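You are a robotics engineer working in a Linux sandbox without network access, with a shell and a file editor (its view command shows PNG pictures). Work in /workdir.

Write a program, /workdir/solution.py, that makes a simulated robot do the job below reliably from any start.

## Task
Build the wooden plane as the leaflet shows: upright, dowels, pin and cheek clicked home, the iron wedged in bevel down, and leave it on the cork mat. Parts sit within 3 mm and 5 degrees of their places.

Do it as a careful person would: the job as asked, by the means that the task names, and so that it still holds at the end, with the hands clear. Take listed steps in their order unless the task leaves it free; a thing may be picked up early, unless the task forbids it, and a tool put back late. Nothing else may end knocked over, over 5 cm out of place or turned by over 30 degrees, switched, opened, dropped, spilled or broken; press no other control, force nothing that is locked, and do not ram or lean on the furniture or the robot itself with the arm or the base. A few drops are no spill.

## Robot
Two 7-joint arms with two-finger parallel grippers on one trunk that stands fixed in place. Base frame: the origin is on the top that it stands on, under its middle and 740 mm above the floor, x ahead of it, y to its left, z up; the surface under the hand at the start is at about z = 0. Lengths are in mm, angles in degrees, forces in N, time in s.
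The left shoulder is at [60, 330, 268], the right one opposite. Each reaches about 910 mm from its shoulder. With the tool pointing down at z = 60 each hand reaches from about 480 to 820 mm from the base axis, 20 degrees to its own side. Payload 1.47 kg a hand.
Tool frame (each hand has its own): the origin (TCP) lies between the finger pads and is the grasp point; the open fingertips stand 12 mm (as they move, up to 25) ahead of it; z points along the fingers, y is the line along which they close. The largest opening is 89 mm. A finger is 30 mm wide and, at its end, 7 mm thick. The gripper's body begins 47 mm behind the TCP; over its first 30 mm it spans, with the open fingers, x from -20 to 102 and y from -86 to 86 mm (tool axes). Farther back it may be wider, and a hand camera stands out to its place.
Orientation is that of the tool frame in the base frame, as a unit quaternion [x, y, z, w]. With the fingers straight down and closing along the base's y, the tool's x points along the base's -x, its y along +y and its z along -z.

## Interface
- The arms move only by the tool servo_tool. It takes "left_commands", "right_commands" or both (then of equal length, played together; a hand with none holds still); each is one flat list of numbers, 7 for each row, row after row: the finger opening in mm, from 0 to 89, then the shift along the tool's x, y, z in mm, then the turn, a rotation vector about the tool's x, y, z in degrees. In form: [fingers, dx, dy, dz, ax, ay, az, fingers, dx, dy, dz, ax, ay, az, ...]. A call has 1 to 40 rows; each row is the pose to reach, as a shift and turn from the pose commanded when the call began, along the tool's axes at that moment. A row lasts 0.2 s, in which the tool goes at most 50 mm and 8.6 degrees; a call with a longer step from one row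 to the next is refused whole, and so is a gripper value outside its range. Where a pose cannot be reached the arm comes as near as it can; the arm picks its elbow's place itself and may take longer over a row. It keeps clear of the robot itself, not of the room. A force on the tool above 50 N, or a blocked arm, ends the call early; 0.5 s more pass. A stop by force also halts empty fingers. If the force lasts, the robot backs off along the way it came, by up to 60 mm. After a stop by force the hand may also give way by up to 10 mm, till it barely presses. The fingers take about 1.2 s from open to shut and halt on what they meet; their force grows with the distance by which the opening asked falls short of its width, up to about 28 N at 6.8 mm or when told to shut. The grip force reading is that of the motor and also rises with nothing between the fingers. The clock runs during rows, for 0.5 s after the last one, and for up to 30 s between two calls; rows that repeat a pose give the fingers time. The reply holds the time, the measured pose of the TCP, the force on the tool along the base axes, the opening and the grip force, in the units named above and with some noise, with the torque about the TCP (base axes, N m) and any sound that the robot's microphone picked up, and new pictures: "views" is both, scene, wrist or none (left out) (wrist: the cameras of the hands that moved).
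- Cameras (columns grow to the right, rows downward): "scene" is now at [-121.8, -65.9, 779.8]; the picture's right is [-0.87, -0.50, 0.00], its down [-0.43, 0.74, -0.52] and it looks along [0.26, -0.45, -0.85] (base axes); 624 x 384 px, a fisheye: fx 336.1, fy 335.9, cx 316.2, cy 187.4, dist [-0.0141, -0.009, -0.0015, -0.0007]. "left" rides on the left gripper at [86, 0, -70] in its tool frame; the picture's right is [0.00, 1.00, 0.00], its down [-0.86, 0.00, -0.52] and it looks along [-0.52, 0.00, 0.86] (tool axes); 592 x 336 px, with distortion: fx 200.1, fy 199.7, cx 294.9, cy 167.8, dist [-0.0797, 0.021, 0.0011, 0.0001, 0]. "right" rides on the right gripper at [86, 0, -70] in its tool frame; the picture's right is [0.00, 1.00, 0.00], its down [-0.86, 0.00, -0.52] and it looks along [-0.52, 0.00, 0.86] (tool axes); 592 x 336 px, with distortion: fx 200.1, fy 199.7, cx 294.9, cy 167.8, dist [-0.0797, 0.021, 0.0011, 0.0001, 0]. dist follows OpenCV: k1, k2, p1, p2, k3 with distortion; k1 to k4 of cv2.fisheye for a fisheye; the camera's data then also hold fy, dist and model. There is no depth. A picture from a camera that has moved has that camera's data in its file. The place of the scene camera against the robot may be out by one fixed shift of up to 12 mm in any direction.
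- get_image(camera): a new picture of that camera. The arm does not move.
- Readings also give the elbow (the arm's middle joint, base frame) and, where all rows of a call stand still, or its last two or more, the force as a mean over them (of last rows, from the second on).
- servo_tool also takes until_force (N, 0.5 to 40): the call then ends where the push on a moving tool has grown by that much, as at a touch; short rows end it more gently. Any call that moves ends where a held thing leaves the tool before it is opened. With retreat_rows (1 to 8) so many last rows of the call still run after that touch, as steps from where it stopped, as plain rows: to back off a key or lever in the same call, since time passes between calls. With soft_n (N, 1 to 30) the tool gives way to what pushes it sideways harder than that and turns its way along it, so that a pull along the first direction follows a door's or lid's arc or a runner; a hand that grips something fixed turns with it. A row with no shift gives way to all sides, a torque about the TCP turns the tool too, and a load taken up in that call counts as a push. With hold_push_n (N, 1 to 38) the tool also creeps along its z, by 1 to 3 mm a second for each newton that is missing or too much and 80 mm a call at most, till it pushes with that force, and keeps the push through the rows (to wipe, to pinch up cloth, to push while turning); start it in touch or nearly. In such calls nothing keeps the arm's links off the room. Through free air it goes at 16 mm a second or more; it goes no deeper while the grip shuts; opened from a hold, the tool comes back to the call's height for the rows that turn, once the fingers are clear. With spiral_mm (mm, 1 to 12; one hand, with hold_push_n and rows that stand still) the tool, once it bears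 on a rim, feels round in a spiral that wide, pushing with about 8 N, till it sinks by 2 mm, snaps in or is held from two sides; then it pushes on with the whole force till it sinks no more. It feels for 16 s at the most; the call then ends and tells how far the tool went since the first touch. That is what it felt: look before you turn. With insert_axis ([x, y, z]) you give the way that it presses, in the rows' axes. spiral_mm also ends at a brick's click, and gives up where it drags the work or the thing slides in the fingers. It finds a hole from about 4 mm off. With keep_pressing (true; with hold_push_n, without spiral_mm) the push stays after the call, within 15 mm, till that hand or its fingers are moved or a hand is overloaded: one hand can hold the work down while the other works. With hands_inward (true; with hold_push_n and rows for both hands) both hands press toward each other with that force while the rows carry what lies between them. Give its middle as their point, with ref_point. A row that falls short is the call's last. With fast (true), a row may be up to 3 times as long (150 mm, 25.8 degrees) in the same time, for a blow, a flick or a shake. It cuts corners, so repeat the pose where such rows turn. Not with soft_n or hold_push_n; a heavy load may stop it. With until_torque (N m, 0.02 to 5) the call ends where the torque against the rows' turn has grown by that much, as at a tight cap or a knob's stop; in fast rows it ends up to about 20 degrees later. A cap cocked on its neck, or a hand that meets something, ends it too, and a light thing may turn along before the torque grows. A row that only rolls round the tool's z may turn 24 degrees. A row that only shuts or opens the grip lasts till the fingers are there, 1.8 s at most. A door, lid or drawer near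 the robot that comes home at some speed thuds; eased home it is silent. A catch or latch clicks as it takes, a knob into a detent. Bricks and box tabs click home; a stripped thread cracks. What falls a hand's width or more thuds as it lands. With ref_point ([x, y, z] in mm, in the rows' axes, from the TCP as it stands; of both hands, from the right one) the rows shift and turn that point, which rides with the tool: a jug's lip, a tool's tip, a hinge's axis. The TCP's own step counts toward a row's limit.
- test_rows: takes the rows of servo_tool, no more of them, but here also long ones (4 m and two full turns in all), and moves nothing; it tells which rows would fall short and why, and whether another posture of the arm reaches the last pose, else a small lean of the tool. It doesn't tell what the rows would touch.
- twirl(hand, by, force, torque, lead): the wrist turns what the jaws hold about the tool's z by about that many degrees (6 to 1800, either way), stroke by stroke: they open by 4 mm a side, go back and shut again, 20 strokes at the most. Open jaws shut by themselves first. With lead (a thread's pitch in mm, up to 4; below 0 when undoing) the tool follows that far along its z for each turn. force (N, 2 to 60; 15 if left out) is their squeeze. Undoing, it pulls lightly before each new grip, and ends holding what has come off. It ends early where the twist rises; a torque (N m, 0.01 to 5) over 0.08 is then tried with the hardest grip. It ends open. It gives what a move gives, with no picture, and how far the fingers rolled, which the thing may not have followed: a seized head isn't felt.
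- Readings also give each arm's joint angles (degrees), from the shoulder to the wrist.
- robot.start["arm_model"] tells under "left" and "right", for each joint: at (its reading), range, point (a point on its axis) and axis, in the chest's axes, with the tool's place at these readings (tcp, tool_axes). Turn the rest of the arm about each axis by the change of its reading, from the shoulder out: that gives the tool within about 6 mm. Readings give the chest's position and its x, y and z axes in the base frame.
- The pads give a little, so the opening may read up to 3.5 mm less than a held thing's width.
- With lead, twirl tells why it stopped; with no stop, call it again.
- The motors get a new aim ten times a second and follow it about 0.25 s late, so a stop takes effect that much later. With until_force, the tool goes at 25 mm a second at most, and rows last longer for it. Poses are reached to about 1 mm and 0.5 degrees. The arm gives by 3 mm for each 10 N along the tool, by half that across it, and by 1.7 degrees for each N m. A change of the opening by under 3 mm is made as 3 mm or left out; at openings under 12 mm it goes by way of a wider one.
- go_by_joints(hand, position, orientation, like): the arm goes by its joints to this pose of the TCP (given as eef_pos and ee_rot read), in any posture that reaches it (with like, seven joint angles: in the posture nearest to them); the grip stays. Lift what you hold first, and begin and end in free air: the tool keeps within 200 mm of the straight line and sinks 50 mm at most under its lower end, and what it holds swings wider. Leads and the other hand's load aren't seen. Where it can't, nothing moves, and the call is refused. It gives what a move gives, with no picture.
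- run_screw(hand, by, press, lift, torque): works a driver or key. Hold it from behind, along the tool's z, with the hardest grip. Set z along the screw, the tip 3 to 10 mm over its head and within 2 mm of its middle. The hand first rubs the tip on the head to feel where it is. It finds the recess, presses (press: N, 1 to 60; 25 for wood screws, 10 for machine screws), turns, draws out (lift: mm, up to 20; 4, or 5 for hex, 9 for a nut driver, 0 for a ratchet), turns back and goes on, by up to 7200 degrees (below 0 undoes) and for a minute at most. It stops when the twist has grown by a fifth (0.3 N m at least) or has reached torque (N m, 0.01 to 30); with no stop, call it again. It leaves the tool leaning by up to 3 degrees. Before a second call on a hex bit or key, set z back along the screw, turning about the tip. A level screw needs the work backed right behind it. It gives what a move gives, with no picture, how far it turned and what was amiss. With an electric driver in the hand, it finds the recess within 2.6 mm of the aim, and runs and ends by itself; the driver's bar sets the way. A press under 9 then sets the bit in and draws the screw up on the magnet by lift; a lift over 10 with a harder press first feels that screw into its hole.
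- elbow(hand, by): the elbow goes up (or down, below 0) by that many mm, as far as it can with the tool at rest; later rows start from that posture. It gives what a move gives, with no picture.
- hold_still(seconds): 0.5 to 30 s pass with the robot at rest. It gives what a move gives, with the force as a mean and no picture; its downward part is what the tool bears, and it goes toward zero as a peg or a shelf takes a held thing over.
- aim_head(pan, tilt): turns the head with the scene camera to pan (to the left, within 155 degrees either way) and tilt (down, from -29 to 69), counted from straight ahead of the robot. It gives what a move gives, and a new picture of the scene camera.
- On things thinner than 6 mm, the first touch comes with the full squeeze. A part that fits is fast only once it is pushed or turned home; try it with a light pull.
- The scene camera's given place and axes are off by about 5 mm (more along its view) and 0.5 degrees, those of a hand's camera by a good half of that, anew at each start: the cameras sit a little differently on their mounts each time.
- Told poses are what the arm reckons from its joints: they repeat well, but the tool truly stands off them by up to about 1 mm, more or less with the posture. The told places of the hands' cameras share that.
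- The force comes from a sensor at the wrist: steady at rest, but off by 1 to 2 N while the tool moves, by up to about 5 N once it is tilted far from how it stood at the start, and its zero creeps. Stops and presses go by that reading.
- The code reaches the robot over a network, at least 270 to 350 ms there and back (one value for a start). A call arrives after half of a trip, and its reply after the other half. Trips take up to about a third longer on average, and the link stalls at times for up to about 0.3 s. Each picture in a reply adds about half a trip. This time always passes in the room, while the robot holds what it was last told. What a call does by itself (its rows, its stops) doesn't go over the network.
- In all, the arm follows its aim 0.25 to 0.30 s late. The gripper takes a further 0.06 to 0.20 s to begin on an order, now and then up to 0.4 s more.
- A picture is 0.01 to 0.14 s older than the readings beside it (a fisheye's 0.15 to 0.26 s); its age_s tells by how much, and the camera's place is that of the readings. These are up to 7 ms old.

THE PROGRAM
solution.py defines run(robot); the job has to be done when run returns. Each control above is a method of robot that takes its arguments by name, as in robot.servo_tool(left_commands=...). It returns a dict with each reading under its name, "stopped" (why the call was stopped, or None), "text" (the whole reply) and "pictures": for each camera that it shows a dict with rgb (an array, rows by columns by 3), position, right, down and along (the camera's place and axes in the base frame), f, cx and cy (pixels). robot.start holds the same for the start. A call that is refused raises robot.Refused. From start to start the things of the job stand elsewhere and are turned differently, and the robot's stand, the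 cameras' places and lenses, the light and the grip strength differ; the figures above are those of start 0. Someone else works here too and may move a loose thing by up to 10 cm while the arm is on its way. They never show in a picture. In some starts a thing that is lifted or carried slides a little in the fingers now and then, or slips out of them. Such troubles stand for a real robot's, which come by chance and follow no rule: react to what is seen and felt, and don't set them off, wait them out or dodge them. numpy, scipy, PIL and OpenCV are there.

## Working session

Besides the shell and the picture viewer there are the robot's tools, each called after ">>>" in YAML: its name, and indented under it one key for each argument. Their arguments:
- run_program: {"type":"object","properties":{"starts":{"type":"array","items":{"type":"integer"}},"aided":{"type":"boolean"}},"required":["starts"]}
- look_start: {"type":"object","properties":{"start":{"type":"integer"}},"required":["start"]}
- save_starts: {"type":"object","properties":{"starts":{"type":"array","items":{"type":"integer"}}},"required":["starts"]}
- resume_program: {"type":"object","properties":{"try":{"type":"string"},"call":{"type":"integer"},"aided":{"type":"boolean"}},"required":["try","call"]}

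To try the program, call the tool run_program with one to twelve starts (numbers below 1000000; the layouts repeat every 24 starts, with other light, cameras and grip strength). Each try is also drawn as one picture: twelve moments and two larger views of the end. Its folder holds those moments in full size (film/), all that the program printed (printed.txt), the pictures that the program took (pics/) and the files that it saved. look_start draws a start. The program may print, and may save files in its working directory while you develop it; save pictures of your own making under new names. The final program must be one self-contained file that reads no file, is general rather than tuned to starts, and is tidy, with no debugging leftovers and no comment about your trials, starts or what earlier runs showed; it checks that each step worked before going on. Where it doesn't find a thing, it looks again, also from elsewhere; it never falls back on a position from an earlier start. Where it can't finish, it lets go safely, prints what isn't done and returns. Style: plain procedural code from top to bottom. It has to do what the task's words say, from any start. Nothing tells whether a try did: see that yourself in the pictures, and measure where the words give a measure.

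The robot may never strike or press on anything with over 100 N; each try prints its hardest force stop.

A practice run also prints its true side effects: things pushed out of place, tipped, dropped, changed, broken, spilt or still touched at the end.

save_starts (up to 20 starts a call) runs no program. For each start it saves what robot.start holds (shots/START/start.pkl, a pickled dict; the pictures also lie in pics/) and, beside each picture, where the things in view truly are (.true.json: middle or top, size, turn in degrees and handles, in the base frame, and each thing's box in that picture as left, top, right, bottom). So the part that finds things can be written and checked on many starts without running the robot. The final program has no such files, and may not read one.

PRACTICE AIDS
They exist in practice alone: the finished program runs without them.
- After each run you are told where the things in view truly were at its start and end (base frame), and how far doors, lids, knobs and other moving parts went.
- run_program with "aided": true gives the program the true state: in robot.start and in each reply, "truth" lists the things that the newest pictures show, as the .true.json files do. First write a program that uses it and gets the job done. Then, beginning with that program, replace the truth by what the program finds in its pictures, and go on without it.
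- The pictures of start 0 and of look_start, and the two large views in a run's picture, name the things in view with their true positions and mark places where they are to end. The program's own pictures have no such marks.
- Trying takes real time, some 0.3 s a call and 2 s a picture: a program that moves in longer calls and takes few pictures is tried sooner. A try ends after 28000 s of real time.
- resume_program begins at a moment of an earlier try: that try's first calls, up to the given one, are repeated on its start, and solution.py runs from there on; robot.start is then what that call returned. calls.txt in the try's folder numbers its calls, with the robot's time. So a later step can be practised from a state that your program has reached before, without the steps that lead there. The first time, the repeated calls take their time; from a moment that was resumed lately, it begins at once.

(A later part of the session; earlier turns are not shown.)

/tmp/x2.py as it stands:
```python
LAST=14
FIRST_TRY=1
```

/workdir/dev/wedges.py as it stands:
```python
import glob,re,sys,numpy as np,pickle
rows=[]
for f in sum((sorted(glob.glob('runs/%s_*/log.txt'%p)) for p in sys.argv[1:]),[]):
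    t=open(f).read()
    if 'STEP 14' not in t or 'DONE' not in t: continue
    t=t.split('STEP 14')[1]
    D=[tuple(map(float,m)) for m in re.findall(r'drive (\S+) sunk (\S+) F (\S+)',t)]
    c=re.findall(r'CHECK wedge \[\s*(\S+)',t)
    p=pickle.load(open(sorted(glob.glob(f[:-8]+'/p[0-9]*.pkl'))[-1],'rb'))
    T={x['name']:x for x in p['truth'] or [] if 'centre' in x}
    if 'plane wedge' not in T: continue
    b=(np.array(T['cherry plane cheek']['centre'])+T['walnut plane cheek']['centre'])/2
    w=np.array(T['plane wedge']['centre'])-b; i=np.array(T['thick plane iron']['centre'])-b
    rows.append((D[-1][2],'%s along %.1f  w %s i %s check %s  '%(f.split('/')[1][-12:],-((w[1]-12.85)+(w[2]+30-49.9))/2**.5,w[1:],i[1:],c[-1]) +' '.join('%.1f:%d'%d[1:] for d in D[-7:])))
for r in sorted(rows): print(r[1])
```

```bash
cd /workdir && cat src/10_base* src/20_cam*; cat dev/off.py dev/build.sh dev/res.sh dev/final.sh
```

```text
"""Builds the wooden plane with the right arm and its hand camera.

Lengths are in mm, angles in degrees, forces in N; poses are 4 x 4 matrices.
A wooden part's frame has x toward the toe, y up from the sole and z across the plane,
from the cherry cheek toward the walnut one, with z = 0 on the face that the part lies on.
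The frames of the iron and the wedge lie in the middle of their undersides, with x toward the thin end.
The upright body's frame lies in the middle of its sole, with x toward the toe and z up.
"""
import itertools

import cv2
import numpy as np
from scipy.optimize import least_squares, minimize
from scipy.spatial import ConvexHull
from scipy.spatial.transform import Rotation

COLUMN = np.array([60.0, -330.0])
SHOULDER = np.array([60.0, -330.0, 268.0])
WRIST = np.array([0.0, 0.0, -247.0])
CAMERA = np.array([86.0, 0.0, -70.0])
MAST = [((-50, -28, 0), (76, 28, 120)), ((-40, -25, 120), (35, 25, 400))]
WALL_Y = -730.0
LEAFLET_HALF, LEAFLET_DEPTH, LEAFLET_HEIGHT = 210.0, 96.5, 265.0
MAT_TOP, REST_TOP, ROD = 4.0, 16.0, 55.0
HOLES = np.array([[76, 30], [54, 14], [-26, 16], [-72, 24], [6.9, 35]], float)
SLOTS = [68, 34, -34, -68, 0]
HEEL_END = [(-67, 52), (-87, 44), (-95, 24), (-95, 0)]
TOE_END = [(95, 0), (95, 30), (89, 45), (73, 52)]
WOOD = {
    "cherry": {"outline": HEEL_END + TOE_END, "thick": 9, "seat": 0, "holes": [0, 1, 2, 3, 4]},
    "heel": {"outline": HEEL_END + [(20, 0), (-32, 52)], "thick": 40, "seat": 9, "holes": [2, 3]},
    "toe": {"outline": TOE_END + [(51, 52), (28, 3), (28, 0)], "thick": 40, "seat": 9, "holes": [0, 1]},
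    "walnut": {"outline": HEEL_END + TOE_END, "thick": 9, "seat": 49, "holes": [0, 1, 2, 3, 4]},
}
# ln(red / green) and ln(green / blue), counted from those of the blue table.
TINTS = {"cherry": (0.62, 0.58), "walnut": (0.445, 0.38), "heel": (0.40, 0.49), "toe": (0.40, 0.49),
         "block": (0.305, 0.465), "dowel": (0.265, 0.355), "iron": (0.18, 0.17), "leaflet": (0.18, 0.17),
         "cork": (0.46, 0.66)}

state = {}


class Setback(Exception):
    """What spoilt one try at a step."""


# ---------------------------------------------------------------- geometry

def shift(x, y, z):
    pose = np.eye(4)
    pose[:3, 3] = x, y, z
    return pose


def turn(x=0.0, y=0.0, z=0.0):
    """The turn by this rotation vector."""
    pose = np.eye(4)
    pose[:3, :3] = cv2.Rodrigues(np.radians(np.array([x, y, z], float)))[0]
    return pose


def flat(x, y, z, yaw):
    return shift(x, y, z) @ turn(z=yaw)


def down(yaw=0.0, lean=0.0):
    """Fingers down with the camera looking toward yaw; a positive lean tips them that way."""
    return turn(z=yaw) @ turn(y=180.0 - lean)


def polar(bearing, radius, height, yaw=0.0, lean=0.0):
    """A tool pose counted from the arm's column; at yaw 0 the camera looks toward the column."""
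    return flat(*COLUMN, height, bearing) @ shift(radius, 0, 0) @ down(180 + yaw, lean)


def inverse(pose):
    return np.linalg.inv(pose)


def apply(pose, points):
    return np.asarray(points, float) @ pose[:3, :3].T + pose[:3, 3]


def rotation_vector(pose):
    return Rotation.from_matrix(pose[:3, :3]).as_rotvec(degrees=True)


def yaw_of(pose):
    return float(np.degrees(np.arctan2(pose[1, 0], pose[0, 0])))


def wrap(angle):
    return (angle + 180.0) % 360.0 - 180.0


def apart(first, second):
    """The distance and the angle between two poses."""
    return (float(np.linalg.norm(first[:3, 3] - second[:3, 3])),
            float(np.linalg.norm(rotation_vector(inverse(first) @ second))))


def raised(pose, height):
    return shift(0, 0, height) @ pose


def unit(vector):
    return np.asarray(vector, float) / np.linalg.norm(vector)


def prism(outline, low, high):
    return np.array([(x, y, z) for z in (low, high) for x, y in outline], float)


def rectangle(half_x, half_y):
    return [(-half_x, -half_y), (half_x, -half_y), (half_x, half_y), (-half_x, half_y)]


def ring(radius, count):
    angles = np.linspace(0, 2 * np.pi, count, endpoint=False)
    return radius * np.c_[np.cos(angles), np.sin(angles)]


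def tip_ahead(width):
    """How far the fingertips stand ahead of the TCP at this opening."""
    return float(np.sqrt(55.0 ** 2 - (width / 2 - 9.0) ** 2) - 30.5)


# ---------------------------------------------------------------- the arm's model

def joint_chain(angles):
    """The tool's pose, and a point and the axis of each joint, at these joint angles."""
    model = state["model"]
    carried, points, axes = shift(*state["chest"]), [], []
    for point, axis, reading, angle in zip(model["point"], model["axis"], model["at"], angles):
        point, axis = np.array(point), unit(axis)
        points.append(apply(carried, point))
        axes.append(carried[:3, :3] @ axis)
        carried = carried @ shift(*point) @ turn(*(axis * (angle - reading))) @ shift(*-point)
    tool = shift(*model["tcp"])
    tool[:3, :3] = Rotation.from_matrix(np.array(model["tool_axes"]).T).as_matrix()
    return carried @ tool, np.array(points), np.array(axes)


def solve_joints(pose, swivel):
    """Joint angles for a pose with the third joint at swivel, or None."""
    wrist = apply(pose, WRIST)[:2] - COLUMN
    angles = np.array([np.degrees(np.arctan2(wrist[1], wrist[0])), -20, 0, 145, 0, 55, 0], float)
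    tool, _, axes = joint_chain(angles)
    angles[6] = rotation_vector(pose @ inverse(tool)) @ axes[6]
    for _ in range(80):
        angles[2] += np.clip(swivel - angles[2], -6, 6)
        tool, points, axes = joint_chain(angles)
        error = np.r_[pose[:3, 3] - tool[:3, 3], 200 * np.radians(rotation_vector(pose @ inverse(tool)))]
        if np.linalg.norm(error) < 0.2 and abs(angles[2] - swivel) < 1e-6:
            return np.r_[wrap(angles[:3]), angles[3], wrap(angles[4:])]
        jacobian = np.vstack([np.cross(axes, tool[:3, 3] - points).T, 200 * axes.T])
        jacobian[:, 2] = 0
        step = np.degrees(jacobian.T @ np.linalg.solve(jacobian @ jacobian.T + 25 * np.eye(6), error))
        angles += step * min(1.0, 15 / (np.abs(step).max() + 1e-9))
    return None


def posture_for(poses):
    """The strain of the posture that stays farthest off the joints' ends at these poses, and its first angles."""
    low = np.array([-165, -70, -165, 20, -120, 12, -155])
    high = np.array([165, 70, 165, 174, 120, 150, 155])
    best, least = None, np.inf
    for swivel in (0, 35, -35, 70, -70):
        strain, solutions = 0.04 * abs(swivel), []
        for pose in poses:
            angles = solve_joints(pose, swivel) if strain < least else None
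            if angles is None:
                strain = np.inf
                break
            over = np.maximum(low - angles, 0) + np.maximum(angles - high, 0)
            strain += over @ [1, 0.2, 1, 1, 0.2, 0.2, 0.5] + 0.003 * abs(angles[6]) + 5 * max(angles[3] - 180, 0)
            solutions.append(angles)
        if strain < least:
            best, least = solutions[0], strain
    return least, best


def hand_corners(opening):
    """Points in the tool's frame that span the fingers, the camera and the wrist."""
    finger, knuckle = opening / 2 + 8, opening / 2 + 42
    corners = [(x, y, z) for x in (-18, 18) for y, z in ((finger, tip_ahead(opening)), (knuckle, -47), (knuckle, -77))]
    corners += [(x, 33, z) for x in (-33, 33) for z in (-150, -295)]
    corners += [(102, 25, -47), (105, 25, -100), (47, 0, -295), (-47, 0, -295)]
    return np.array([(x, side * y, z) for x, y, z in corners for side in (-1, 1)])


def room_at(points):
    """How far each of the points stays from the wall, the column, the mast and the leaflet."""
    room = np.minimum(points[:, 1] - WALL_Y, np.linalg.norm(points[:, :2] - COLUMN, axis=1) - 45)
    for low, high in MAST:
        room = np.minimum(room, np.maximum(np.subtract(low, points), np.subtract(points, high)).max(1))
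    if "leaflet" in state["at"]:
        x, y, z = apply(inverse(state["at"]["leaflet"]), points).T
        room = np.minimum(room, np.max([z * LEAFLET_DEPTH / LEAFLET_HEIGHT - y, np.abs(x) - LEAFLET_HALF,
                                        z - LEAFLET_HEIGHT], axis=0))
    return room


def awkwardness(pose, opening):
    """How near a tool pose brings the arm to its joints' ends, to its own column and to the room."""
    off_column = np.linalg.norm(apply(pose, hand_corners(89))[:, :2] - COLUMN, axis=1).min()
    return (posture_for([pose])[0] + 2 * max(10 - room_at(apply(pose, hand_corners(opening))).min(), 0)
            + 2 * max(72 - off_column, 0))


def grip_costs(grips, places, opening):
    """For each grip, a tool pose in a part's frame, how awkward it is with the part at these places."""
    return np.array([0.3 * rank + sum(awkwardness(place @ grip, opening) for place in places)
                     for rank, grip in enumerate(grips)])


def between(start, end, step=30.0, step_turn=6.0):
    """Evenly spaced poses on the straight way from start to end."""
    distance, angle = apart(start, end)
    count = int(max(1, np.ceil(distance / step), np.ceil(angle / step_turn)))
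    change = inverse(start) @ end
    return [start @ shift(*(change[:3, 3] * k / count)) @ turn(*(rotation_vector(change) * k / count))
            for k in range(1, count + 1)]


def curve(start, end, lift, outward, level):
    """Poses on a curve round the arm's column; its middle is lifted, bowed outward and levelled as told."""
    ends = []
    for pose in (start, end):
        x, y = pose[:2, 3] - COLUMN
        bearing, yaw = np.degrees(np.arctan2(y, x)), np.degrees(np.arctan2(-pose[0, 1], pose[1, 1]))
        tilt = rotation_vector(inverse(down(yaw)) @ pose)
        ends.append(np.array([bearing, np.hypot(x, y), pose[2, 3], wrap(yaw - bearing - 180), *tilt]))
    ends[0][3] = wrap(ends[0][3] + state["roll"]) - state["roll"]
    poses = []
    for along in np.linspace(0, 1, 25):
        bearing, radius, height, yaw, *tilt = ends[0] + (ends[1] - ends[0]) * along
        bow = min(1.0, 1.3 * np.sin(np.pi * along))
        poses.append(polar(bearing, radius + outward * bow, height + lift * bow, yaw)
                     @ turn(*(np.array(tilt) * (1 - level * bow))))
    return poses


def way(start, end):
    """Rows from one hover to another that keep the hand and its load clear, and the arm from folding up."""
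    corners = np.vstack([hand_corners(state["opening"])] + ([state["held"]["corners"]] if state["held"] else []))

    def trouble(bows):
        cost = 0.1 * bows[0] + 0.1 * abs(bows[1]) + 5 * bows[2]
        for pose in curve(start, end, *bows):
            points = apply(pose, corners)
            cost += 3 * max(15 - room_at(points).min(), 0) + max(state["clear height"] - points[:, 2].min(), 0)
            cost += max(230 - np.linalg.norm(apply(pose, WRIST) - SHOULDER), 0)
        return cost

    poses = [start]
    for pose in curve(start, end, *min(itertools.product((0, 40, 90), (0, -30, 30), (0, 1)), key=trouble)):
        distance, angle = apart(poses[-1], pose)
        if distance > 15 or angle > 3:
            poses += between(poses[-1], pose, 40, 8)
    return poses[1:] + between(poses[-1], end)


# ---------------------------------------------------------------- moving

def measured(reply, hand="right"):
    pose = shift(*reply[hand + "_eef_pos"])
    pose[:3, :3] = Rotation.from_quat(reply[hand + "_ee_rot"]).as_matrix()
    return pose


def take_in(reply):
    state["tool"] = state["aim"] = measured(reply)
    state["left"] = measured(reply, "left")
    state["width"], state["force"] = reply["right_width"], np.array(reply["right_wrist_force"])
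    state["roll"] = reply["right_joint angles"][6]
    state["heard"] += str(reply.get("heard") or "")
    return reply


def rows_for(poses, start, opening):
    rows = []
    for pose in poses:
        change = inverse(start) @ pose
        rows += [opening, *change[:3, 3], *rotation_vector(change)]
    return [float(value) for value in rows]


def follow(poses, rest=1, **options):
    """Plays the poses as rows, repeats the last one rest times, and tells why it stopped early, if it did."""
    poses = list(poses) + [poses[-1]] * rest
    while True:
        start, part, poses = state["aim"], poses[:40], poses[40:]
        rows = rows_for(part, start, state["opening"])
        stopped = take_in(state["robot"].servo_tool(right_commands=rows, **options))["stopped"] or ""
        if "row's line" in stopped:
            line = [pose for a, b in zip([start] + part, part) for pose in between(a, b, 0.25)]
            state["aim"] = min(line, key=lambda pose: np.linalg.norm(pose[:3, 3] - state["tool"][:3, 3]))
        elif not stopped:
            state["aim"] = part[-1]
        if state["held"] and ("left the tool" in stopped or state["width"] < state["held"]["width"] - 4):
            state["let go"], state["held"] = state["tool"], None
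            log("   DROPPED", state["tool"][:3, 3])
            raise Setback("the part slipped out of the fingers")
        if stopped or not poses:
            return stopped


def glide(poses):
    """Follows poses through free air and tells whether the last one was reached."""
    for _ in range(2):
        stopped = follow(poses)
        distance, angle = apart(poses[-1], state["tool"])
        if not stopped and distance < 2 and angle < 2:
            return True
        state["aim"] = state["tool"]
        if stopped or distance > 15:
            break
        poses = between(state["aim"], poses[-1])
    return False


def move(pose, step=30.0):
    if not glide(between(state["aim"], pose, step)):
        raise Setback("the hand was kept from a pose")


def feel(pose, force, step=3.0):
    """Goes straight toward a pose and tells whether the push grew by force on the way."""
    return bool(follow(between(state["aim"], pose, step, step), rest=2, until_force=force))


def set_fingers(opening):
    state["opening"] = opening
    follow([state["aim"]], rest=2)


def reach_of(*poses):
    """Whether the arm reaches the poses "now", only "in another posture", or "not at all"."""
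    text = state["robot"].test_rows(right_commands=rows_for(poses, state["aim"], state["opening"]))["text"]
    return "now" if "fall short" not in text else "not at all" if "no clear posture" in text else "in another posture"


def take_posture(pose, *later):
    """Goes by the joints to a pose, in a posture that suits the later poses too; tells whether it got there."""
    like = posture_for([pose, *later])[1]
    if like is not None:
        try:
            take_in(state["robot"].go_by_joints(
                hand="right", position=[float(v) for v in pose[:3, 3]],
                orientation=[float(v) for v in Rotation.from_matrix(pose[:3, :3]).as_quat()],
                like=[float(v) for v in like]))
        except state["robot"].Refused:
            pass
    return apart(pose, state["tool"])[0] < 60 and glide(between(state["aim"], pose))


def travel(pose, *later):
    """Goes from one hover to another; tells whether it got there with the later poses in reach."""
    if glide(way(state["aim"], pose)):
        reach = reach_of(*later) if later else "now"
        if reach != "in another posture":
            return reach == "now"
    return take_posture(pose, *later) and (not later or reach_of(*later) == "now")


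# ---------------------------------------------------------------- the hand camera

def look():
    """A new picture of the hand camera, taken at rest."""
    told = state["robot"].get_image(camera="right")["pictures"]["right"]
    pose = shift(*told["position"])
    pose[:3, :3] = np.array([told["right"], told["down"], told["along"]], float).T
    return develop({"rgb": np.asarray(told["rgb"], np.float32), "told": pose, "tool": state["tool"],
                    "lens": np.array([told["f"], told["fy"], told["cx"], told["cy"]], float),
                    "dist": np.array(told["dist"], float), "width": state["width"]})


def develop(picture):
    """Adds the tint of each pixel, and a mask of the pixels that the hand itself does not cover."""
    logs = np.log(cv2.GaussianBlur(picture["rgb"], (0, 0), 0.7) + 4)
    tint = np.dstack([logs[..., 0] - logs[..., 1], logs[..., 1] - logs[..., 2]])
    if "blue" not in state:
        bluest = np.median(tint[tint.sum(-1) < np.percentile(tint.sum(-1), 15)], 0)
        state["blue"] = np.median(tint[np.linalg.norm(tint - bluest, axis=-1) < 0.1], 0)
    picture["tint"] = tint - state["blue"]
    picture["clear"] = np.pad(np.ones(np.array(tint.shape[:2]) - 4, np.float32), 2)
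    picture["clear"][int(project(picture, apply(picture["tool"], [38, 0, -52]))[1]) - 2:] = 0
    half, tip = picture["width"] / 2, tip_ahead(picture["width"])
    profiles = [[(half - 1, tip + 1), (half + 8, tip + 1), (half - 1, tip - 45), (half + 16, tip - 45)],
                [(half - 1, tip - 40), (half + 22, tip - 36), (min(half, 20) - 1, -52), (half + 36, -52)]]
    for profile, side in itertools.product(profiles, (-1, 1)):
        picture = masked(picture, apply(picture["tool"], [(x, side * y, z) for x in (-17, 18) for y, z in profile]))
    return picture


def masked(picture, corners):
    """The picture with a convex solid taken out of its clear pixels."""
    hull = cv2.convexHull(project(picture, corners).astype(np.int32))
    clear = cv2.fillConvexPoly(picture["clear"].copy(), hull, 0)
    return {**picture, "clear": cv2.polylines(clear, [hull], True, 0, 4)}


def camera_pose(picture, mount=None):
    mount = state["mount"] if mount is None else mount
    return picture["told"] @ shift(*mount[:3]) @ turn(*mount[3:])


def project(picture, points, mount=None):
    """The pixels of points in the base frame; those outside the lens' field land far off."""
    local = apply(inverse(camera_pose(picture, mount)), points)
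    depth = np.maximum(local[..., 2], 1e-3)
    x, y = np.clip(local[..., 0] / depth, -3, 3), np.clip(local[..., 1] / depth, -3, 3)
    k1, k2, p1, p2, k3 = picture["dist"]
    r2 = x * x + y * y
    radial = 1 + k1 * r2 + k2 * r2 ** 2 + k3 * r2 ** 3
    fx, fy, cx, cy = picture["lens"]
    return np.stack([fx * (x * radial + 2 * p1 * x * y + p2 * (r2 + 2 * x * x)) + cx,
                     fy * (y * radial + p1 * (r2 + 2 * y * y) + 2 * p2 * x * y) + cy], -1)


def sample(image, pixels):
    """The image's values at pixels of any shape; 0 outside of it."""
    pixels = np.asarray(pixels, np.float32)
    grid = pixels.reshape(-1, pixels.shape[-2], 2)
    values = cv2.remap(image, grid[..., 0], grid[..., 1], cv2.INTER_LINEAR)
    return values.reshape(pixels.shape[:-1] + image.shape[2:])


def plane_grid(pose, half_x, half_y, step):
    """Points of a regular grid in the x-y plane of a pose, with y along the rows."""
    x, y = np.meshgrid(np.arange(-half_x, half_x + 1e-6, step), np.arange(-half_y, half_y + 1e-6, step))
    return apply(pose, np.stack([x, y, np.zeros_like(x)], -1))


def likeness(picture, name):
    """For each pixel, from 0 to 1, how much its tint is that of the named thing."""
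    if name == "wedge":
        return np.clip((picture["tint"][..., 0] - 0.85) / 0.15, 0, 1).astype(np.float32)
    if name == "pin":
        return np.clip((picture["tint"] @ [-1, 1] - 0.28) / 0.12, 0, 1).astype(np.float32)
    if name in ("body", "upright"):
        return np.max([likeness(picture, part) for part in ("cherry", "heel", "walnut")], axis=0)
    tint = np.array(TINTS[name], np.float32)
    spread = 0.05 + 0.09 * np.linalg.norm(tint)
    return np.exp(-(np.linalg.norm(picture["tint"] - tint, axis=-1) / spread) ** 4 / 2).astype(np.float32)


def share(picture, name, points):
    """How much of the points is in view, and how much of that has the named thing's tint."""
    pixels = project(picture, points)
    clear = sample(picture["clear"], pixels)
    return float(clear.mean()), float((sample(likeness(picture, name), pixels) * clear).sum() / (clear.sum() + 1e-6))


def inner_points(outline, height, inset=3.0):
    """Points spread over the inside of an outline."""
    outline = np.array(outline, np.float32)
    (x0, y0), (x1, y1) = outline.min(0), outline.max(0)
    return np.array([(x, y, height) for x in np.arange(x0, x1, 3.0) for y in np.arange(y0, y1, 3.0)
                     if cv2.pointPolygonTest(outline, (float(x), float(y)), True) >= inset])
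import glob,pickle,sys,numpy as np,cv2
for f in sorted(glob.glob('/workdir/src/[0-8]*.py')): exec(compile(open(f).read(),f,'exec'))
np.set_printoptions(precision=2,suppress=True,linewidth=170)
state['model']=pickle.load(open('/workdir/shots/0/start.pkl','rb'))['arm_model']['right']; state['chest']=np.array([0,0,268.]); state['mount']=np.zeros(6)
def loadp(run,n,mount=True):
    p=pickle.load(open(f'{run}/p{n:03d}.pkl','rb')); p['rgb']=p['rgb'].astype(np.float32)
    if mount:
        state['mount']=p['mount'][:6]
        if p.get('blue') is not None: state['blue']=p['blue']
    if mount and 'held' in p: state.update(sites={},held=p['held'],built=p['built'],at=dict(p['known']),**{'in block':p['in block']})
    return develop(p)
def truth(start):
    import json
    T={}
    for c in ('scene','right','left'):
        for t in json.load(open(f'/workdir/shots/{start%24}/pics/000_{c}.true.json'))['things']: T[t['name']]=t
    return T
def bgr(p,gain=1.3,s=1):
    im=np.clip(p['rgb'][...,::-1]*gain,0,255).astype(np.uint8).copy()
    return cv2.resize(im,None,fx=s,fy=s,interpolation=cv2.INTER_CUBIC) if s!=1 else im
def dots(im,uv,s=1,c=(0,255,0),r=1):
    for u,v in np.reshape(uv,(-1,2)):
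        if abs(u)<2000 and abs(v)<2000: cv2.circle(im,(int(round(((u+.5)*s-.5)*16)),int(round(((v+.5)*s-.5)*16))),int(r*16),c,-1,cv2.LINE_AA,4)
def tile(ims,cols,f='/tmp/m.png'):
    h=max(i.shape[0] for i in ims);w=max(i.shape[1] for i in ims)
    M=np.zeros((-(-len(ims)//cols)*h,cols*w,3),np.uint8)
    for k,i in enumerate(ims): M[(k//cols)*h:(k//cols)*h+i.shape[0],(k%cols)*w:(k%cols)*w+i.shape[1]]=i
    cv2.imwrite(f,M)
def hand_points(width):
    h=width/2
    pts=[(x,s*y,z) for s in(-1,1) for x,y,z in ((18,h+8,22),(-18,h+8,22),(20,h+42,-47),(-20,h+42,-47),(20,h+42,-77),(-20,h+42,-77),(102,25,-47),(105,25,-100),(38,55,-50),(-38,55,-50),(38,55,-130),(-38,55,-130))]
    pts+=[(46*np.cos(a),46*np.sin(a),z) for a in np.radians(np.arange(0,360,30)) for z in(-150,-220,-295)]
    return np.array(pts)
def leaf_clear(t,P):
    L=inverse(flat(t['centre'][0],t['centre'][1],0,t['yaw'])); q=apply(L,P)
    face=(np.abs(q[:,1])-96.5+0.364*q[:,2])*0.94; end=np.abs(q[:,0])-210
    return np.min(np.where((face>0)&(end>0),np.hypot(face,end),np.maximum(face,end)))
def tp(t,c=(0,0)): return flat(t['centre'][0],t['centre'][1],0,t['yaw'])@shift(-c[0],-c[1],0)
def log(*a): print(*a)
state.update(at={},held=None,opening=89,**{'clear height':72,'in block':set()})
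def loadf(run,n,width=89):
    import json
    j=json.load(open(f'{run}/pics/{n:03d}_right.json')); rgb=cv2.imread(f'{run}/pics/{n:03d}_right.png')[...,::-1].astype(np.float32)
    told=shift(*j['position']); told[:3,:3]=np.array([j['right'],j['down'],j['along']]).T
    c=shift(*CAMERA); c[:3,:3]=np.array([[0,1,0],[-0.857,0,-0.515],[-0.515,0,0.857]]).T
    return develop({'rgb':np.ascontiguousarray(rgb),'told':told,'tool':told@inverse(c),'lens':np.array([j['f'],j['fy'],j['cx'],j['cy']]),'dist':np.array(j['dist'],float),'width':width})
def calibf(run,ns):
    S=[]
    for n in ns:
        p=loadf(run,n); f=find_wood(p,'cherry',np.array([165,-330.]),220,MAT_TOP,2.5)
        if f: ch=f[0]; S+=[(p,h,project(p,q)) for h,q in f[1]]
    print(fit_mount(S,ch),state['mount'])
#!/bin/bash
# build.sh [state.pkl] [extra.py]
cd /workdir
cat src/[0-9]*.py dev/hook.py > solution.py
if [ -n "$1" ] && [ "$1" != "-" ]; then python -c "import zlib,base64;print('BLOB='+repr(base64.b64encode(zlib.compress(open('$1','rb').read())).decode()))" >> solution.py; fi
if [ -n "$2" ]; then cat $2 >> solution.py; fi
python -c "import ast;ast.parse(open('/workdir/solution.py').read())"
#!/bin/bash
# res.sh NNN start tag LAST [extra python]
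cd /workdir
python - "$@" <<'P'
import pickle,sys
n,s,tag,last=sys.argv[1:5]
d=pickle.load(open('runs/%s_start%s/state_%s.pkl'%(n,s,tag),'rb'))
x='LAST=%s\n'%last
if tag.startswith('set'):
    d['step']-=1; x+='FIRST_TRY=%d\n'%(int(tag.split('_')[1])+1)
pickle.dump(d,open('/tmp/st.pkl','wb')); open('/tmp/x2.py','w').write(x+'\n'.join(sys.argv[5:])+'\n')
print('resume try %s_start%s call %d'%(n,s,d['k']))
P
dev/build.sh /tmp/st.pkl /tmp/x2.py
#!/bin/bash
cd /workdir
cat src/[0-9]*.py | grep -v -E '^\s*(log\(|look\(\); watch\(\)|watch(_all)?\(\))' > solution.py
python -c "import ast;ast.parse(open('/workdir/solution.py').read())"
grep -n -E 'log\(|watch|truth' solution.py | grep -v np.log
wc -l solution.py
```

```bash
cd /workdir && cat src/40_outline*; grep -n "BED\|STAND\|BLADES" src/*.py | head -30; cat dev/hook.py
```

```text
# ---------------------------------------------------------------- things by their outlines

def silhouette(picture, corners, pose):
    """Points along the outline that a convex solid shows, and their outward directions in the picture."""
    local = apply(inverse(camera_pose(picture)) @ pose, corners)
    rays = local[:, :2] / np.maximum(local[:, 2:], 1.0)
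    hull = corners[cv2.convexHull(rays.astype(np.float32), returnPoints=False)[:, 0]]
    points, ahead = [], []
    for start, end in zip(hull, np.roll(hull, -1, 0)):
        count = int(np.ceil(np.linalg.norm(end - start) / 2.5))
        points += [start + (end - start) * (k + 0.5) / count for k in range(count)]
        ahead += [unit(end - start)] * count
    points = np.array(points)
    along = project(picture, apply(pose, points + ahead)) - project(picture, apply(pose, points))
    along /= np.linalg.norm(along, axis=1, keepdims=True) + 1e-9
    return points, np.c_[along[:, 1], -along[:, 0]]


def hidden(points, eye, corners):
    """Which of the points a convex solid hides from the eye."""
    planes = ConvexHull(corners).equations
    slope = (points - eye) @ planes[:, :3].T + 1e-9
    crossing = -(planes[:, :3] @ eye + planes[:, 3] + 0.3) / slope
    return np.where(slope < 0, crossing, 0).max(1) < np.where(slope > 0, crossing, 1).min(1).clip(max=1)


def edges_near(picture, alike, pixels, normals, reach):
    """Where along each normal the thing's tint ends, in pixels, whether it clearly does, and whether it is in view."""
    steps = np.arange(-reach - 4, reach + 4.1, 0.5)
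    lines = pixels[:, None] + steps[:, None] * normals[:, None]
    tint, colour = sample(alike, lines), sample(picture["rgb"], lines)
    places = np.arange(8, len(steps) - 8)
    fall = tint[:, places[:, None] - [3, 4, 5, 6]].mean(2) - tint[:, places[:, None] + [3, 4, 5, 6]].mean(2)
    best = places[(fall - 0.01 * np.abs(steps[places])).argmax(1)]
    rows, window = np.arange(len(pixels))[:, None], best[:, None] + np.arange(-4, 5)
    slope = np.square(colour[rows, window + 1] - colour[rows, window - 1]).sum(2) ** 2 + 1e-6
    clear = sample(picture["clear"], lines)[rows, window].min(1) > 0.9
    return (slope * steps[window]).sum(1) / slope.sum(1), clear & (fall.max(1) > 0.5), clear


def edges_seen(picture, alike, solids, pose, reach):
    """Rows of (outline point, its normal in the picture, the edge's place along that), and how many are in view."""
    found, in_view, eye = [], 0, apply(inverse(pose), picture["told"][:3, 3])
    for name, corners in solids:
        points, normals = silhouette(picture, corners, pose)
        shown = ~np.any([hidden(points, eye, other) for _, other in solids], axis=0)
        pixels = project(picture, apply(pose, points))
        offsets, good, clear = edges_near(picture, alike[name], pixels, normals, reach)
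        found.append(np.c_[points, normals, (pixels * normals).sum(1) + offsets][good & shown])
        in_view += np.sum(clear & shown)
    return np.vstack(found), in_view


def fit_outline(pictures, solids, pose, tilting=False):
    """Moves a pose till its solids, as (name, corners), lie on what is seen; also gives the share that fits."""
    def moved(values):
        return pose @ (shift(*values[:3]) @ turn(*values[3:]) if tilting else flat(*values[:2], 0, values[2]))

    def misses(values):
        gaps = [(project(picture, apply(moved(values), rows[:, :3])) * rows[:, 3:5]).sum(1) - rows[:, 5]
                for picture, rows in zip(pictures, found)]
        return np.r_[np.concatenate(gaps), 0.05 * values]

    count = 6 if tilting else 3
    alikes = [{name: likeness(picture, name) for name, _ in solids} for picture in pictures]
    for reach in (7, 4, 2, 2):
        found, in_view = zip(*(edges_seen(*view, solids, pose, reach) for view in zip(pictures, alikes)))
        if sum(map(len, found)) < 10:
            return pose, 0.0
        fit = least_squares(misses, np.zeros(count), loss="cauchy", f_scale=reach / 4)
        pose = moved(fit.x)
    return pose, float(np.sum(np.abs(fit.fun[:-count]) < 1) / sum(in_view))


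def best_fit(fits):
    return max(fits, key=lambda fit: fit[1])


def middle_of(outline):
    return np.r_[(np.min(outline, 0) + np.max(outline, 0)) / 2, 0.0]


def places_for(picture, name, outline, height, near, reach, count=2):
    """The flat poses, at height 0, in which an outline at that height best covers its tint, as (score, pose)."""
    step, middle = 3.0, middle_of(outline)
    outline = np.c_[outline, np.zeros(len(outline))] - middle
    size = int(np.linalg.norm(outline, axis=1).max() / step) + 4
    grid = plane_grid(shift(near[0], near[1], height), reach + size * step, reach + size * step, step)
    pixels = project(picture, grid)
    view = sample(picture["clear"], pixels) * (2 * sample(likeness(picture, name), pixels) - 1)
    yaws, scores = np.arange(-180, 180, 4.0), []
    for yaw in yaws:
        inside = np.zeros((2 * size + 1, 2 * size + 1), np.uint8)
        corners = apply(turn(z=yaw), outline)[:, :2] / step + size
        cv2.fillConvexPoly(inside, np.round(corners * 16).astype(np.int32), 1, shift=4)
        rim = cv2.dilate(inside, np.ones((7, 7), np.uint8)) - inside
        scores.append(cv2.matchTemplate(view, (inside / inside.sum() - 0.5 * rim / rim.sum()).astype(np.float32),
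                                        cv2.TM_CCORR))
    scores, places = np.array(scores), []
    for _ in range(count):
        k, row, column = np.unravel_index(scores.argmax(), scores.shape)
        if scores[k, row, column] > 0.3:
            places.append((float(scores[k, row, column]),
                           flat(*grid[row + size, column + size, :2], 0, yaws[k]) @ shift(*-middle)))
        scores[np.abs(wrap(yaws - yaws[k])) < 25, max(row - 8, 0):row + 9, max(column - 8, 0):column + 9] = -1
    return places
src/50_find.py:5:STAND = shift(0, 29, 0) @ turn(x=90)
src/50_find.py:6:BED = shift(20, 0, 0) @ turn(y=45)
src/50_find.py:9:BLADES = {
src/50_find.py:25:    if name in BLADES:
src/50_find.py:26:        return [(name, BLADES[name])], rectangle(BLADES[name][:, 0].max(), 19), BLADES[name][:, 2].mean() * 2
src/50_find.py:28:        return [(tint, apply(STAND, corners)) for tint, corners in state["built"]], rectangle(95, 29), 40
src/50_find.py:63:    starts = [guess] + [laid(name, raised(pose, foot)) for foot in ((REST_TOP, 0) if name in BLADES else [guess[2, 3]])
src/50_find.py:98:    places, guesses, foot = [], [], REST_TOP if name in BLADES else MAT_TOP / 2
src/55_rod.py:15:    others = {"heel", "toe", "walnut", *BLADES} - {apart_from, *dict(state["built"])}
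src/55_rod.py:17:    sites = [state["sites"][name] for name in BLADES if name in state["sites"]]
src/55_rod.py:18:    sites += [pose for name in BLADES if name not in state["sites"] for pose in places_of(name)[:1]]
src/60_steps.py:437:    picture, (thick_end, thin_end) = look(), (BLADES[name][side * BLADES[name][:, 0] > 0] for side in (-1, 1))
src/60_steps.py:450:    grip = grasp(source, grip, 38, BLADES[name])
src/60_steps.py:470:        in_body = BED @ shift(-58, 0, 0)
src/60_steps.py:473:        in_body = BED @ shift(-55.7, 0, 4)
src/60_steps.py:488:            grip = grasp(seen, grip, 38, BLADES[name])
src/60_steps.py:496:            state["built"].append((name, apply(inverse(STAND) @ in_body, BLADES[name])))


# ---- development only
import pickle as _pk, os as _os, builtins as _bi
np.set_printoptions(precision=2,suppress=True,linewidth=200)
def log(*a):
    with open('log.txt','a') as f: _bi.print(*a,file=f)
_look=look
def look():
    import sys
    p=_look()
    state['n']=state.get('n',0)+1
    q={k:v for k,v in p.items() if k not in('tint','clear')}; q['blue']=state['blue']; q['rgb']=p['rgb'].astype(np.uint8); q['mount']=state['mount'].copy(); q['truth']=state.get('truth')
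    f=sys._getframe(1); q['tag']=f.f_code.co_name+'<'+f.f_back.f_code.co_name
    q['known']={k:v for k,v in state.get('at',{}).items()}; q['held']=state['held']; q['in block']=set(state['in block']); q['step']=state.get('step'); q['built']=list(state.get('built',[]))
    _pk.dump(q,open('p%03d.pkl'%state['n'],'wb'))
    p['n']=state['n']
    log('   look',state['n'],q['tag'])
    return p
class _Spy:
    def __init__(s,r,k=0): s._r=r; s.start=r.start; s.Refused=r.Refused; s.k=k
    def __getattr__(s,name):
        fn=getattr(s._r,name)
        def call(**kw):
            import sys
            f=sys._getframe(1); names=[]
            while f and len(names)<5 and f.f_code.co_name!='run':
                if f.f_code.co_name not in('follow','glide','<genexpr>','<listcomp>'): names.append(f.f_code.co_name)
                f=f.f_back
            s.k+=1
            try: r=fn(**kw)
            except Exception as e:
                log(s.k,name,'REFUSED',e); raise
            if r.get('truth'): state['truth']=r['truth']
            if 'right_eef_pos' in r:
                extra={k:v for k,v in r.items() if not k.startswith(('left','right','chest','head','stopped')) and k not in('text','time','stopped','truth','pictures')}
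                st=(r['stopped'] or '').replace('(right hand)','')
                st='TOUCH' if 'as much as was asked' in st else st[:200]
                log(s.k,'<'.join(names[:3]),{k:round(float(v)) if isinstance(v,float) else v for k,v in kw.items() if k not in('right_commands','left_commands','position','orientation','like','hand')} or '','t%.0f'%r['time'],r['right_eef_pos'],'F',r['right_wrist_force'],'w',r['right_width'],'q',' '.join('%d'%v for v in r['right_joint angles']),st,extra or '')
            elif name=='test_rows' and 'fall short' in r['text']: log(s.k,'test',r['text'][:300].replace('\n',' '))
            return r
        return call
def dump(tag):
    d={k:v for k,v in state.items() if k not in('robot','reply','truth')}; d['k']=state['robot'].k
    d['survey']=[{**p,'rgb':p['rgb'].astype(np.uint8),'tint':None,'clear':None} for p in d.get('survey',[])]
    _pk.dump(d,open('state_%s.pkl'%tag,'wb')); log('== dump',tag,'after call',state['robot'].k)
def restore(robot,blob):
    import base64,zlib
    state.update(_pk.loads(zlib.decompress(base64.b64decode(blob)))); state['robot']=_Spy(robot,state['k'])
    state['survey']=[develop({**p,'rgb':p['rgb'].astype(np.float32)}) for p in state['survey']]
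    state.setdefault('sites',{})
    aim=state['aim']; take_in(robot.start); state['aim']=aim
_NAMES={'cherry':'cherry plane cheek','body':'cherry plane cheek','upright':'cherry plane cheek','heel':'heel block','toe':'toe block','walnut':'walnut plane cheek','block':'dowel block','iron':'thick plane iron','wedge':'plane wedge'}
def truth_of(name,pose):
    for t in state.get('truth') or []:
        if t['name']==_NAMES[name]:
            m=np.array([0,24.5,0]) if name=='upright' else middle_of(shape_of(name)[1])
            return 'ERR %s %.1f'%((apply(pose,m)-t['centre'])[:2],wrap(yaw_of(pose)-t['yaw']))
    return ''
def watch():
    out=[]
    for t in state.get('truth') or []:
        if 'centre' in t and t['name'] in list(_NAMES.values())+['plane dowel','brass cross pin'] and np.linalg.norm(np.array(t['centre'])-state['tool'][:3,3])<75:
            out.append('%s %s rel %s yaw %d tilt %d z %s'%(t['name'],t['centre'],np.array(t['centre'])-state['tool'][:3,3],t['yaw'],t['tilt'],t['foot_top_z']))
    log('   WATCH',' | '.join(out))
def watch_all():
    log('   ALL',' | '.join('%s %s yaw %d tilt %d z %s'%(t['name'],t['centre'],t['yaw'],t['tilt'],t['foot_top_z']) for t in state.get('truth') or [] if 'centre' in t and t['name'] in list(_NAMES.values())+['plane dowel','brass cross pin'] and np.linalg.norm(np.array(t['centre'])[:2]-state['tool'][:2,3])<130))
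def run(robot):
    import traceback
    first=-1
    if 'BLOB' in globals(): restore(robot,BLOB); first=state['step']+1
    else: note_start(_Spy(robot))
    try:
        for k in range(first,min(len(STEPS)-1,globals().get('LAST',99)+1)):
            state['step']=k; state['tried']=[]; title,action,*args=STEPS[k+1]; log('==== STEP',k,title)
            t0=globals().get('FIRST_TRY',0) if k==first else 0
            for state['tries'] in range(t0,t0+globals().get('TRIES',8)):
                try:
                    if state['tries']: clear_hand()
                    action(*args); break
                except (Setback,robot.Refused) as e:
                    log('==== SETBACK',e); look(); watch_all(); dump('set%02d_%d'%(k,state['tries']))
            else: raise Setback('gave up')
            if k>=0: dump('%02d'%k)
        log('==== DONE'); withdraw(); look()
    except Exception:
        log('==== FAILED',traceback.format_exc()); look()
```

```bash
cd /workdir && python dev/wedges.py 065 064 062 | cut -c1-220
```

```text
062_start210 along 1.2  w [12. 19.] i [20. 17.] check 6.7  -2.2:3 -0.8:2 -0.4:4 0.7:5 1.3:7 1.8:9 2.3:10
065_start230 along 0.5  w [13. 19.] i [21. 17.] check 4.31  -2.9:4 -2.4:5 -1.3:5 -0.1:4 0.6:7 1.1:7 1.9:11
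065_start234 along 2.7  w [11.5 17.5] i [20.5 16.5] check 4.26  -2.1:3 -1.4:3 -0.8:6 -0.4:8 0.3:8 0.8:9 2.0:11
064_start218 along 0.9  w [12.5 19. ] i [20.5 17. ] check 5.7  -2.1:3 -1.8:4 -0.3:3 0.5:4 1.0:6 1.5:7 1.8:12
062_start209 along -0.5  w [13.5 20. ] i [20.5 16. ] check 2.76  -2.1:4 -0.3:1 -0.0:3 0.4:6 1.1:7 1.5:10 1.6:12
062_start205 along 1.2  w [12. 19.] i [20. 17.] check 4.32  -2.4:3 -0.9:2 -0.6:4 0.5:4 0.9:7 1.4:8 1.6:13
064_start216 along -0.5  w [13.5 20. ] i [19.5 17. ] check 4.83  -1.3:3 -1.1:3 -0.2:4 0.5:6 1.2:7 1.4:10 1.6:14
064_start214 along 0.2  w [12.5 20. ] i [20.5 17. ] check 4.24  -0.8:6 -0.3:7 0.6:10 1.0:11 1.3:16 1.4:16 1.6:20
065_start226 along -0.2  w [13. 20.] i [20. 17.] check 4.04  -0.6:5 0.4:6 0.8:6 1.3:9 1.4:11 1.5:14 1.8:21
064_start217 along 0.2  w [12.5 20. ] i [19.5 17. ] check 3.21  0.2:7 1.1:6 1.3:10 1.4:14 1.5:17 1.5:20 1.6:24
065_start225 along -1.6  w [14. 21.] i [20. 17.] check 3.16  -0.9:4 -0.0:5 0.1:8 0.2:13 0.3:17 0.3:22 0.7:26
064_start213 along -0.5  w [13.5 20. ] i [20.5 17. ] check 4.67  -0.2:7 0.3:7 0.7:12 0.9:16 1.1:21 1.1:21 1.2:26
062_start202 along -0.5  w [13.5 20. ] i [20.5 17. ] check 2.35  0.6:4 0.7:9 0.8:12 0.8:16 0.8:19 1.1:23 1.1:26
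062_start204 along -0.2  w [13. 20.] i [20. 17.] check 1.82  -0.5:3 0.2:7 0.3:11 0.3:15 0.4:19 0.5:23 0.6:26
064_start222 along -1.2  w [13.5 21. ] i [20.5 17. ] check 4.17  -0.6:4 0.4:5 0.6:8 0.7:13 0.8:18 0.7:22 0.7:26
065_start233 along -0.2  w [13. 20.] i [21. 17.] check 3.24  -0.1:3 0.6:6 0.7:8 0.8:13 0.8:18 1.0:22 1.0:26
062_start207 along -0.5  w [13.5 20. ] i [20.5 17. ] check 3.37  -0.1:3 0.8:6 1.0:8 1.1:13 1.2:17 1.4:22 1.4:27
062_start211 along -0.9  w [14. 20.] i [20. 17.] check 3.53  0.7:5 1.1:7 1.3:11 1.3:15 1.4:19 1.4:22 1.4:27
065_start229 along 3.7  w [10.5 17. ] i [19.5 15. ] check 7.64  -4.3:22 -3.8:23 -3.0:24 -1.9:25 -0.5:25 0.2:24 0.4:27
062_start212 along -0.2  w [13. 20.] i [20. 17.] check 3.5  0.4:6 1.0:9 1.1:12 1.2:16 1.2:20 1.3:24 1.3:27
062_start199 along -0.5  w [13.5 20. ] i [20.5 17. ] check 2.82  -0.6:10 -0.3:10 -0.1:14 0.1:17 0.1:21 0.1:24 0.1:27
064_start215 along -0.9  w [14. 20.] i [20. 17.] check 2.6  0.5:6 0.7:8 0.8:12 0.9:16 0.8:20 0.9:24 0.9:27
065_start235 along -0.2  w [13. 20.] i [20. 17.] check 3.48  0.1:4 0.6:8 0.8:9 1.0:13 1.0:17 1.1:23 1.2:27
065_start232 along -0.2  w [13. 20.] i [21. 17.] check 2.98  -0.2:6 0.3:7 0.5:8 0.9:14 1.1:19 1.1:23 1.2:27
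065_start236 along -1.2  w [13.5 21. ] i [19.5 17. ] check 2.72  -0.4:4 0.2:7 0.3:14 0.4:18 0.4:18 0.5:24 0.6:28
062_start208 along -0.2  w [13. 20.] i [20. 17.] check 3.77  -0.3:4 -0.1:10 -0.1:10 -0.1:15 0.0:19 -0.1:24 0.0:28
062_start206 along -0.2  w [13. 20.] i [20. 17.] check 2.6  -1.1:5 -0.8:4 -0.0:8 0.1:13 0.2:19 0.3:23 0.2:28
064_start223 along -0.2  w [13. 20.] i [20. 17.] check 3.28  -1.4:5 -0.2:6 0.1:8 0.5:13 0.6:18 0.6:23 0.7:28
065_start228 along -0.5  w [13.5 20. ] i [20.5 17. ] check 3.76  -0.0:6 0.5:10 0.7:12 0.8:16 1.0:19 1.0:24 1.1:28
064_start220 along -0.2  w [13. 20.] i [20. 17.] check 2.71  -0.4:4 0.2:7 0.5:9 0.7:14 0.8:19 0.9:23 1.1:28
065_start227 along -0.9  w [14. 20.] i [19. 15.] check -1.37  -1.4:15 -1.0:16 -0.4:15 0.4:18 0.6:21 0.8:24 0.9:29
062_start197 along -0.2  w [13. 20.] i [20. 17.] check 3.04  0.3:6 0.8:9 0.9:11 1.0:15 1.0:20 1.2:24 1.3:29
064_start224 along -0.2  w [13. 20.] i [20. 17.] check 5.63  -0.2:5 0.7:5 0.8:10 0.9:15 0.9:20 1.0:25 1.1:29
065_start231 along 0.9  w [12.5 19. ] i [20.5 17. ] check 4.44  0.1:6 0.6:7 0.8:12 0.9:16 1.0:22 1.0:25 1.1:29
064_start221 along 0.9  w [12.5 19. ] i [20.5 17. ] check 5.19  -0.2:10 0.3:11 0.7:16 0.8:17 0.8:21 0.9:25 1.0:29
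064_start219 along -0.2  w [13. 20.] i [20. 17.] check 3.62  -0.0:8 0.6:11 1.0:11 1.2:17 1.4:21 1.5:25 1.6:30
```

```bash
cd /workdir && sed -n 1,75p src/50_find.py; grep -n "def rod_solid" -A12 src/*.py
```

```text
# ---------------------------------------------------------------- finding things

STAND = shift(0, 29, 0) @ turn(x=90)
BED = shift(20, 0, 0) @ turn(y=45)
MAT = prism(rectangle(128, 123), 0, MAT_TOP)
HALF_REST = [prism(rectangle(45, 35), -16, -12)] + [prism(rectangle(5, 35), -12, 0) + [x, 0, 0] for x in (-26, 26)]
BLADES = {
    "iron": np.array([(x, y, z) for y in (-19, 19) for x, z in ((-62, 0), (-62, 4), (55, 0), (62, 4))], float),
    "wedge": np.array([(x, y, z) for y in (-19, 19) for x, z in ((-45, 0), (-45, 19), (45, 0), (45, 2))], float),
}


def wood_solid(name, foot=0.0):
    return name, prism(WOOD[name]["outline"], foot, foot + WOOD[name]["thick"])


def shape_of(name):
    """A thing's solids, and the outline that it shows from above with that outline's height."""
    if name in WOOD:
        return [wood_solid(name)], WOOD[name]["outline"], WOOD[name]["thick"]
    if name == "block":
        return [(name, prism(rectangle(82, 22), 0, 24))], rectangle(82, 22), 24
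    if name in BLADES:
        return [(name, BLADES[name])], rectangle(BLADES[name][:, 0].max(), 19), BLADES[name][:, 2].mean() * 2
    if name == "upright":
        return [(tint, apply(STAND, corners)) for tint, corners in state["built"]], rectangle(95, 29), 40
    top = max(corners[:, 2].max() for tint, corners in state["built"] if tint in WOOD)
    return state["built"], WOOD["cherry"]["outline"], (9 + top) / 2


def laid(name, pose):
    """A pose brought to the height of what the thing lies on there: the blades' rest, the mat or the table."""
    middle = apply(inverse(state["at"]["mat"]) @ pose, middle_of(shape_of(name)[1]))
    foot = REST_TOP if pose[2, 3] > REST_TOP - 1 else MAT_TOP if np.abs(middle[:2]).max() < 125 else 0.0
    return raised(pose, foot - pose[2, 3])


def stamp_darkness(picture, pose):
    """How dark a line lies across the iron near its end at -x, where the butt bears the maker's name on top."""
    lines = sample(picture["rgb"], project(picture, plane_grid(pose @ shift(-51.5, 0, 4), 7, 13, 0.5))).mean((0, 2))
    return float(np.max(np.minimum(lines[:-16], lines[16:]) - lines[8:-8]) / (np.median(lines) + 1))


def on_holes(picture, pose, holes):
    """A pose shifted so that its empty holes, as points in its frame, lie on those that are seen."""
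    places = [pose @ shift(*hole) for hole in holes]
    misses = [seen - place[:3, 3] for place in places if (seen := hole_centre(picture, place, 4.5)) is not None]
    log("   hole misses", np.array(misses)[:, :2].ravel() if misses else None)
    return shift(*np.median(misses, 0)) @ pose if misses else pose


def spot(picture, name, guess):
    """The exact pose of a thing that lies near a guess, or None."""
    solids, outline, top = shape_of(name)
    near = apply(guess, middle_of(outline))
    if state["held"]:
        picture = masked(picture, apply(picture["tool"], state["held"]["corners"]))
    if name in WOOD:
        found = find_wood(picture, name, near, 130, guess[2, 3])
        return found and found[0]
    starts = [guess] + [laid(name, raised(pose, foot)) for foot in ((REST_TOP, 0) if name in BLADES else [guess[2, 3]])
                        for _, pose in places_for(picture, name, outline, foot + top, near, 120)]
    shapes = [solids]
    # Edges in shade lose their tint, so that only the top face shows.
    if name == "block":
        shapes.append([(name, prism(outline, top - 0.5, top))])
    if name == "body" and "heel" in dict(solids):
        shapes = [[("cherry", prism(outline, 8.5, 9))] + solids[1:]]
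    pose, fitting = best_fit(fit_outline([picture], shape, start) for shape in shapes for start in starts)
    log("   spot", name, pose[:3, 3], "%.2f share %.2f" % (yaw_of(pose), fitting))
    if fitting < {"iron": 0.6, "wedge": 0.6, "upright": 0.27}.get(name, 0.35):
        return None
    other_way = pose @ turn(z=180)
src/55_rod.py:5:def rod_solid(number):
src/55_rod.py-6-    name, radius = ("pin", 5) if number == 4 else ("dowel", 4)
src/55_rod.py-7-    return name, prism(ring(radius, 16), 0, ROD)
src/55_rod.py-8-
src/55_rod.py-9-
src/55_rod.py-10-def placed_solids(apart_from=None):
src/55_rod.py-11-    """The solids, in the base frame, of the body, the block with its rods, the rest and the parts that wait."""
src/55_rod.py-12-    body, block = "upright" if "upright" in state["at"] else "body", state["at"]["block"]
src/55_rod.py-13-    things = [(state["at"][body], shape_of(body)[0]), (block, shape_of("block")[0])]
src/55_rod.py-14-    things += [(block @ shift(SLOTS[number], 0, 8), [rod_solid(number)]) for number in state["in block"]]
src/55_rod.py-15-    others = {"heel", "toe", "walnut", *BLADES} - {apart_from, *dict(state["built"])}
src/55_rod.py-16-    things += [(pose, shape_of(name)[0]) for name in sorted(others) for pose in places_of(name)[:1]]
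src/55_rod.py-17-    sites = [state["sites"][name] for name in BLADES if name in state["sites"]]
```

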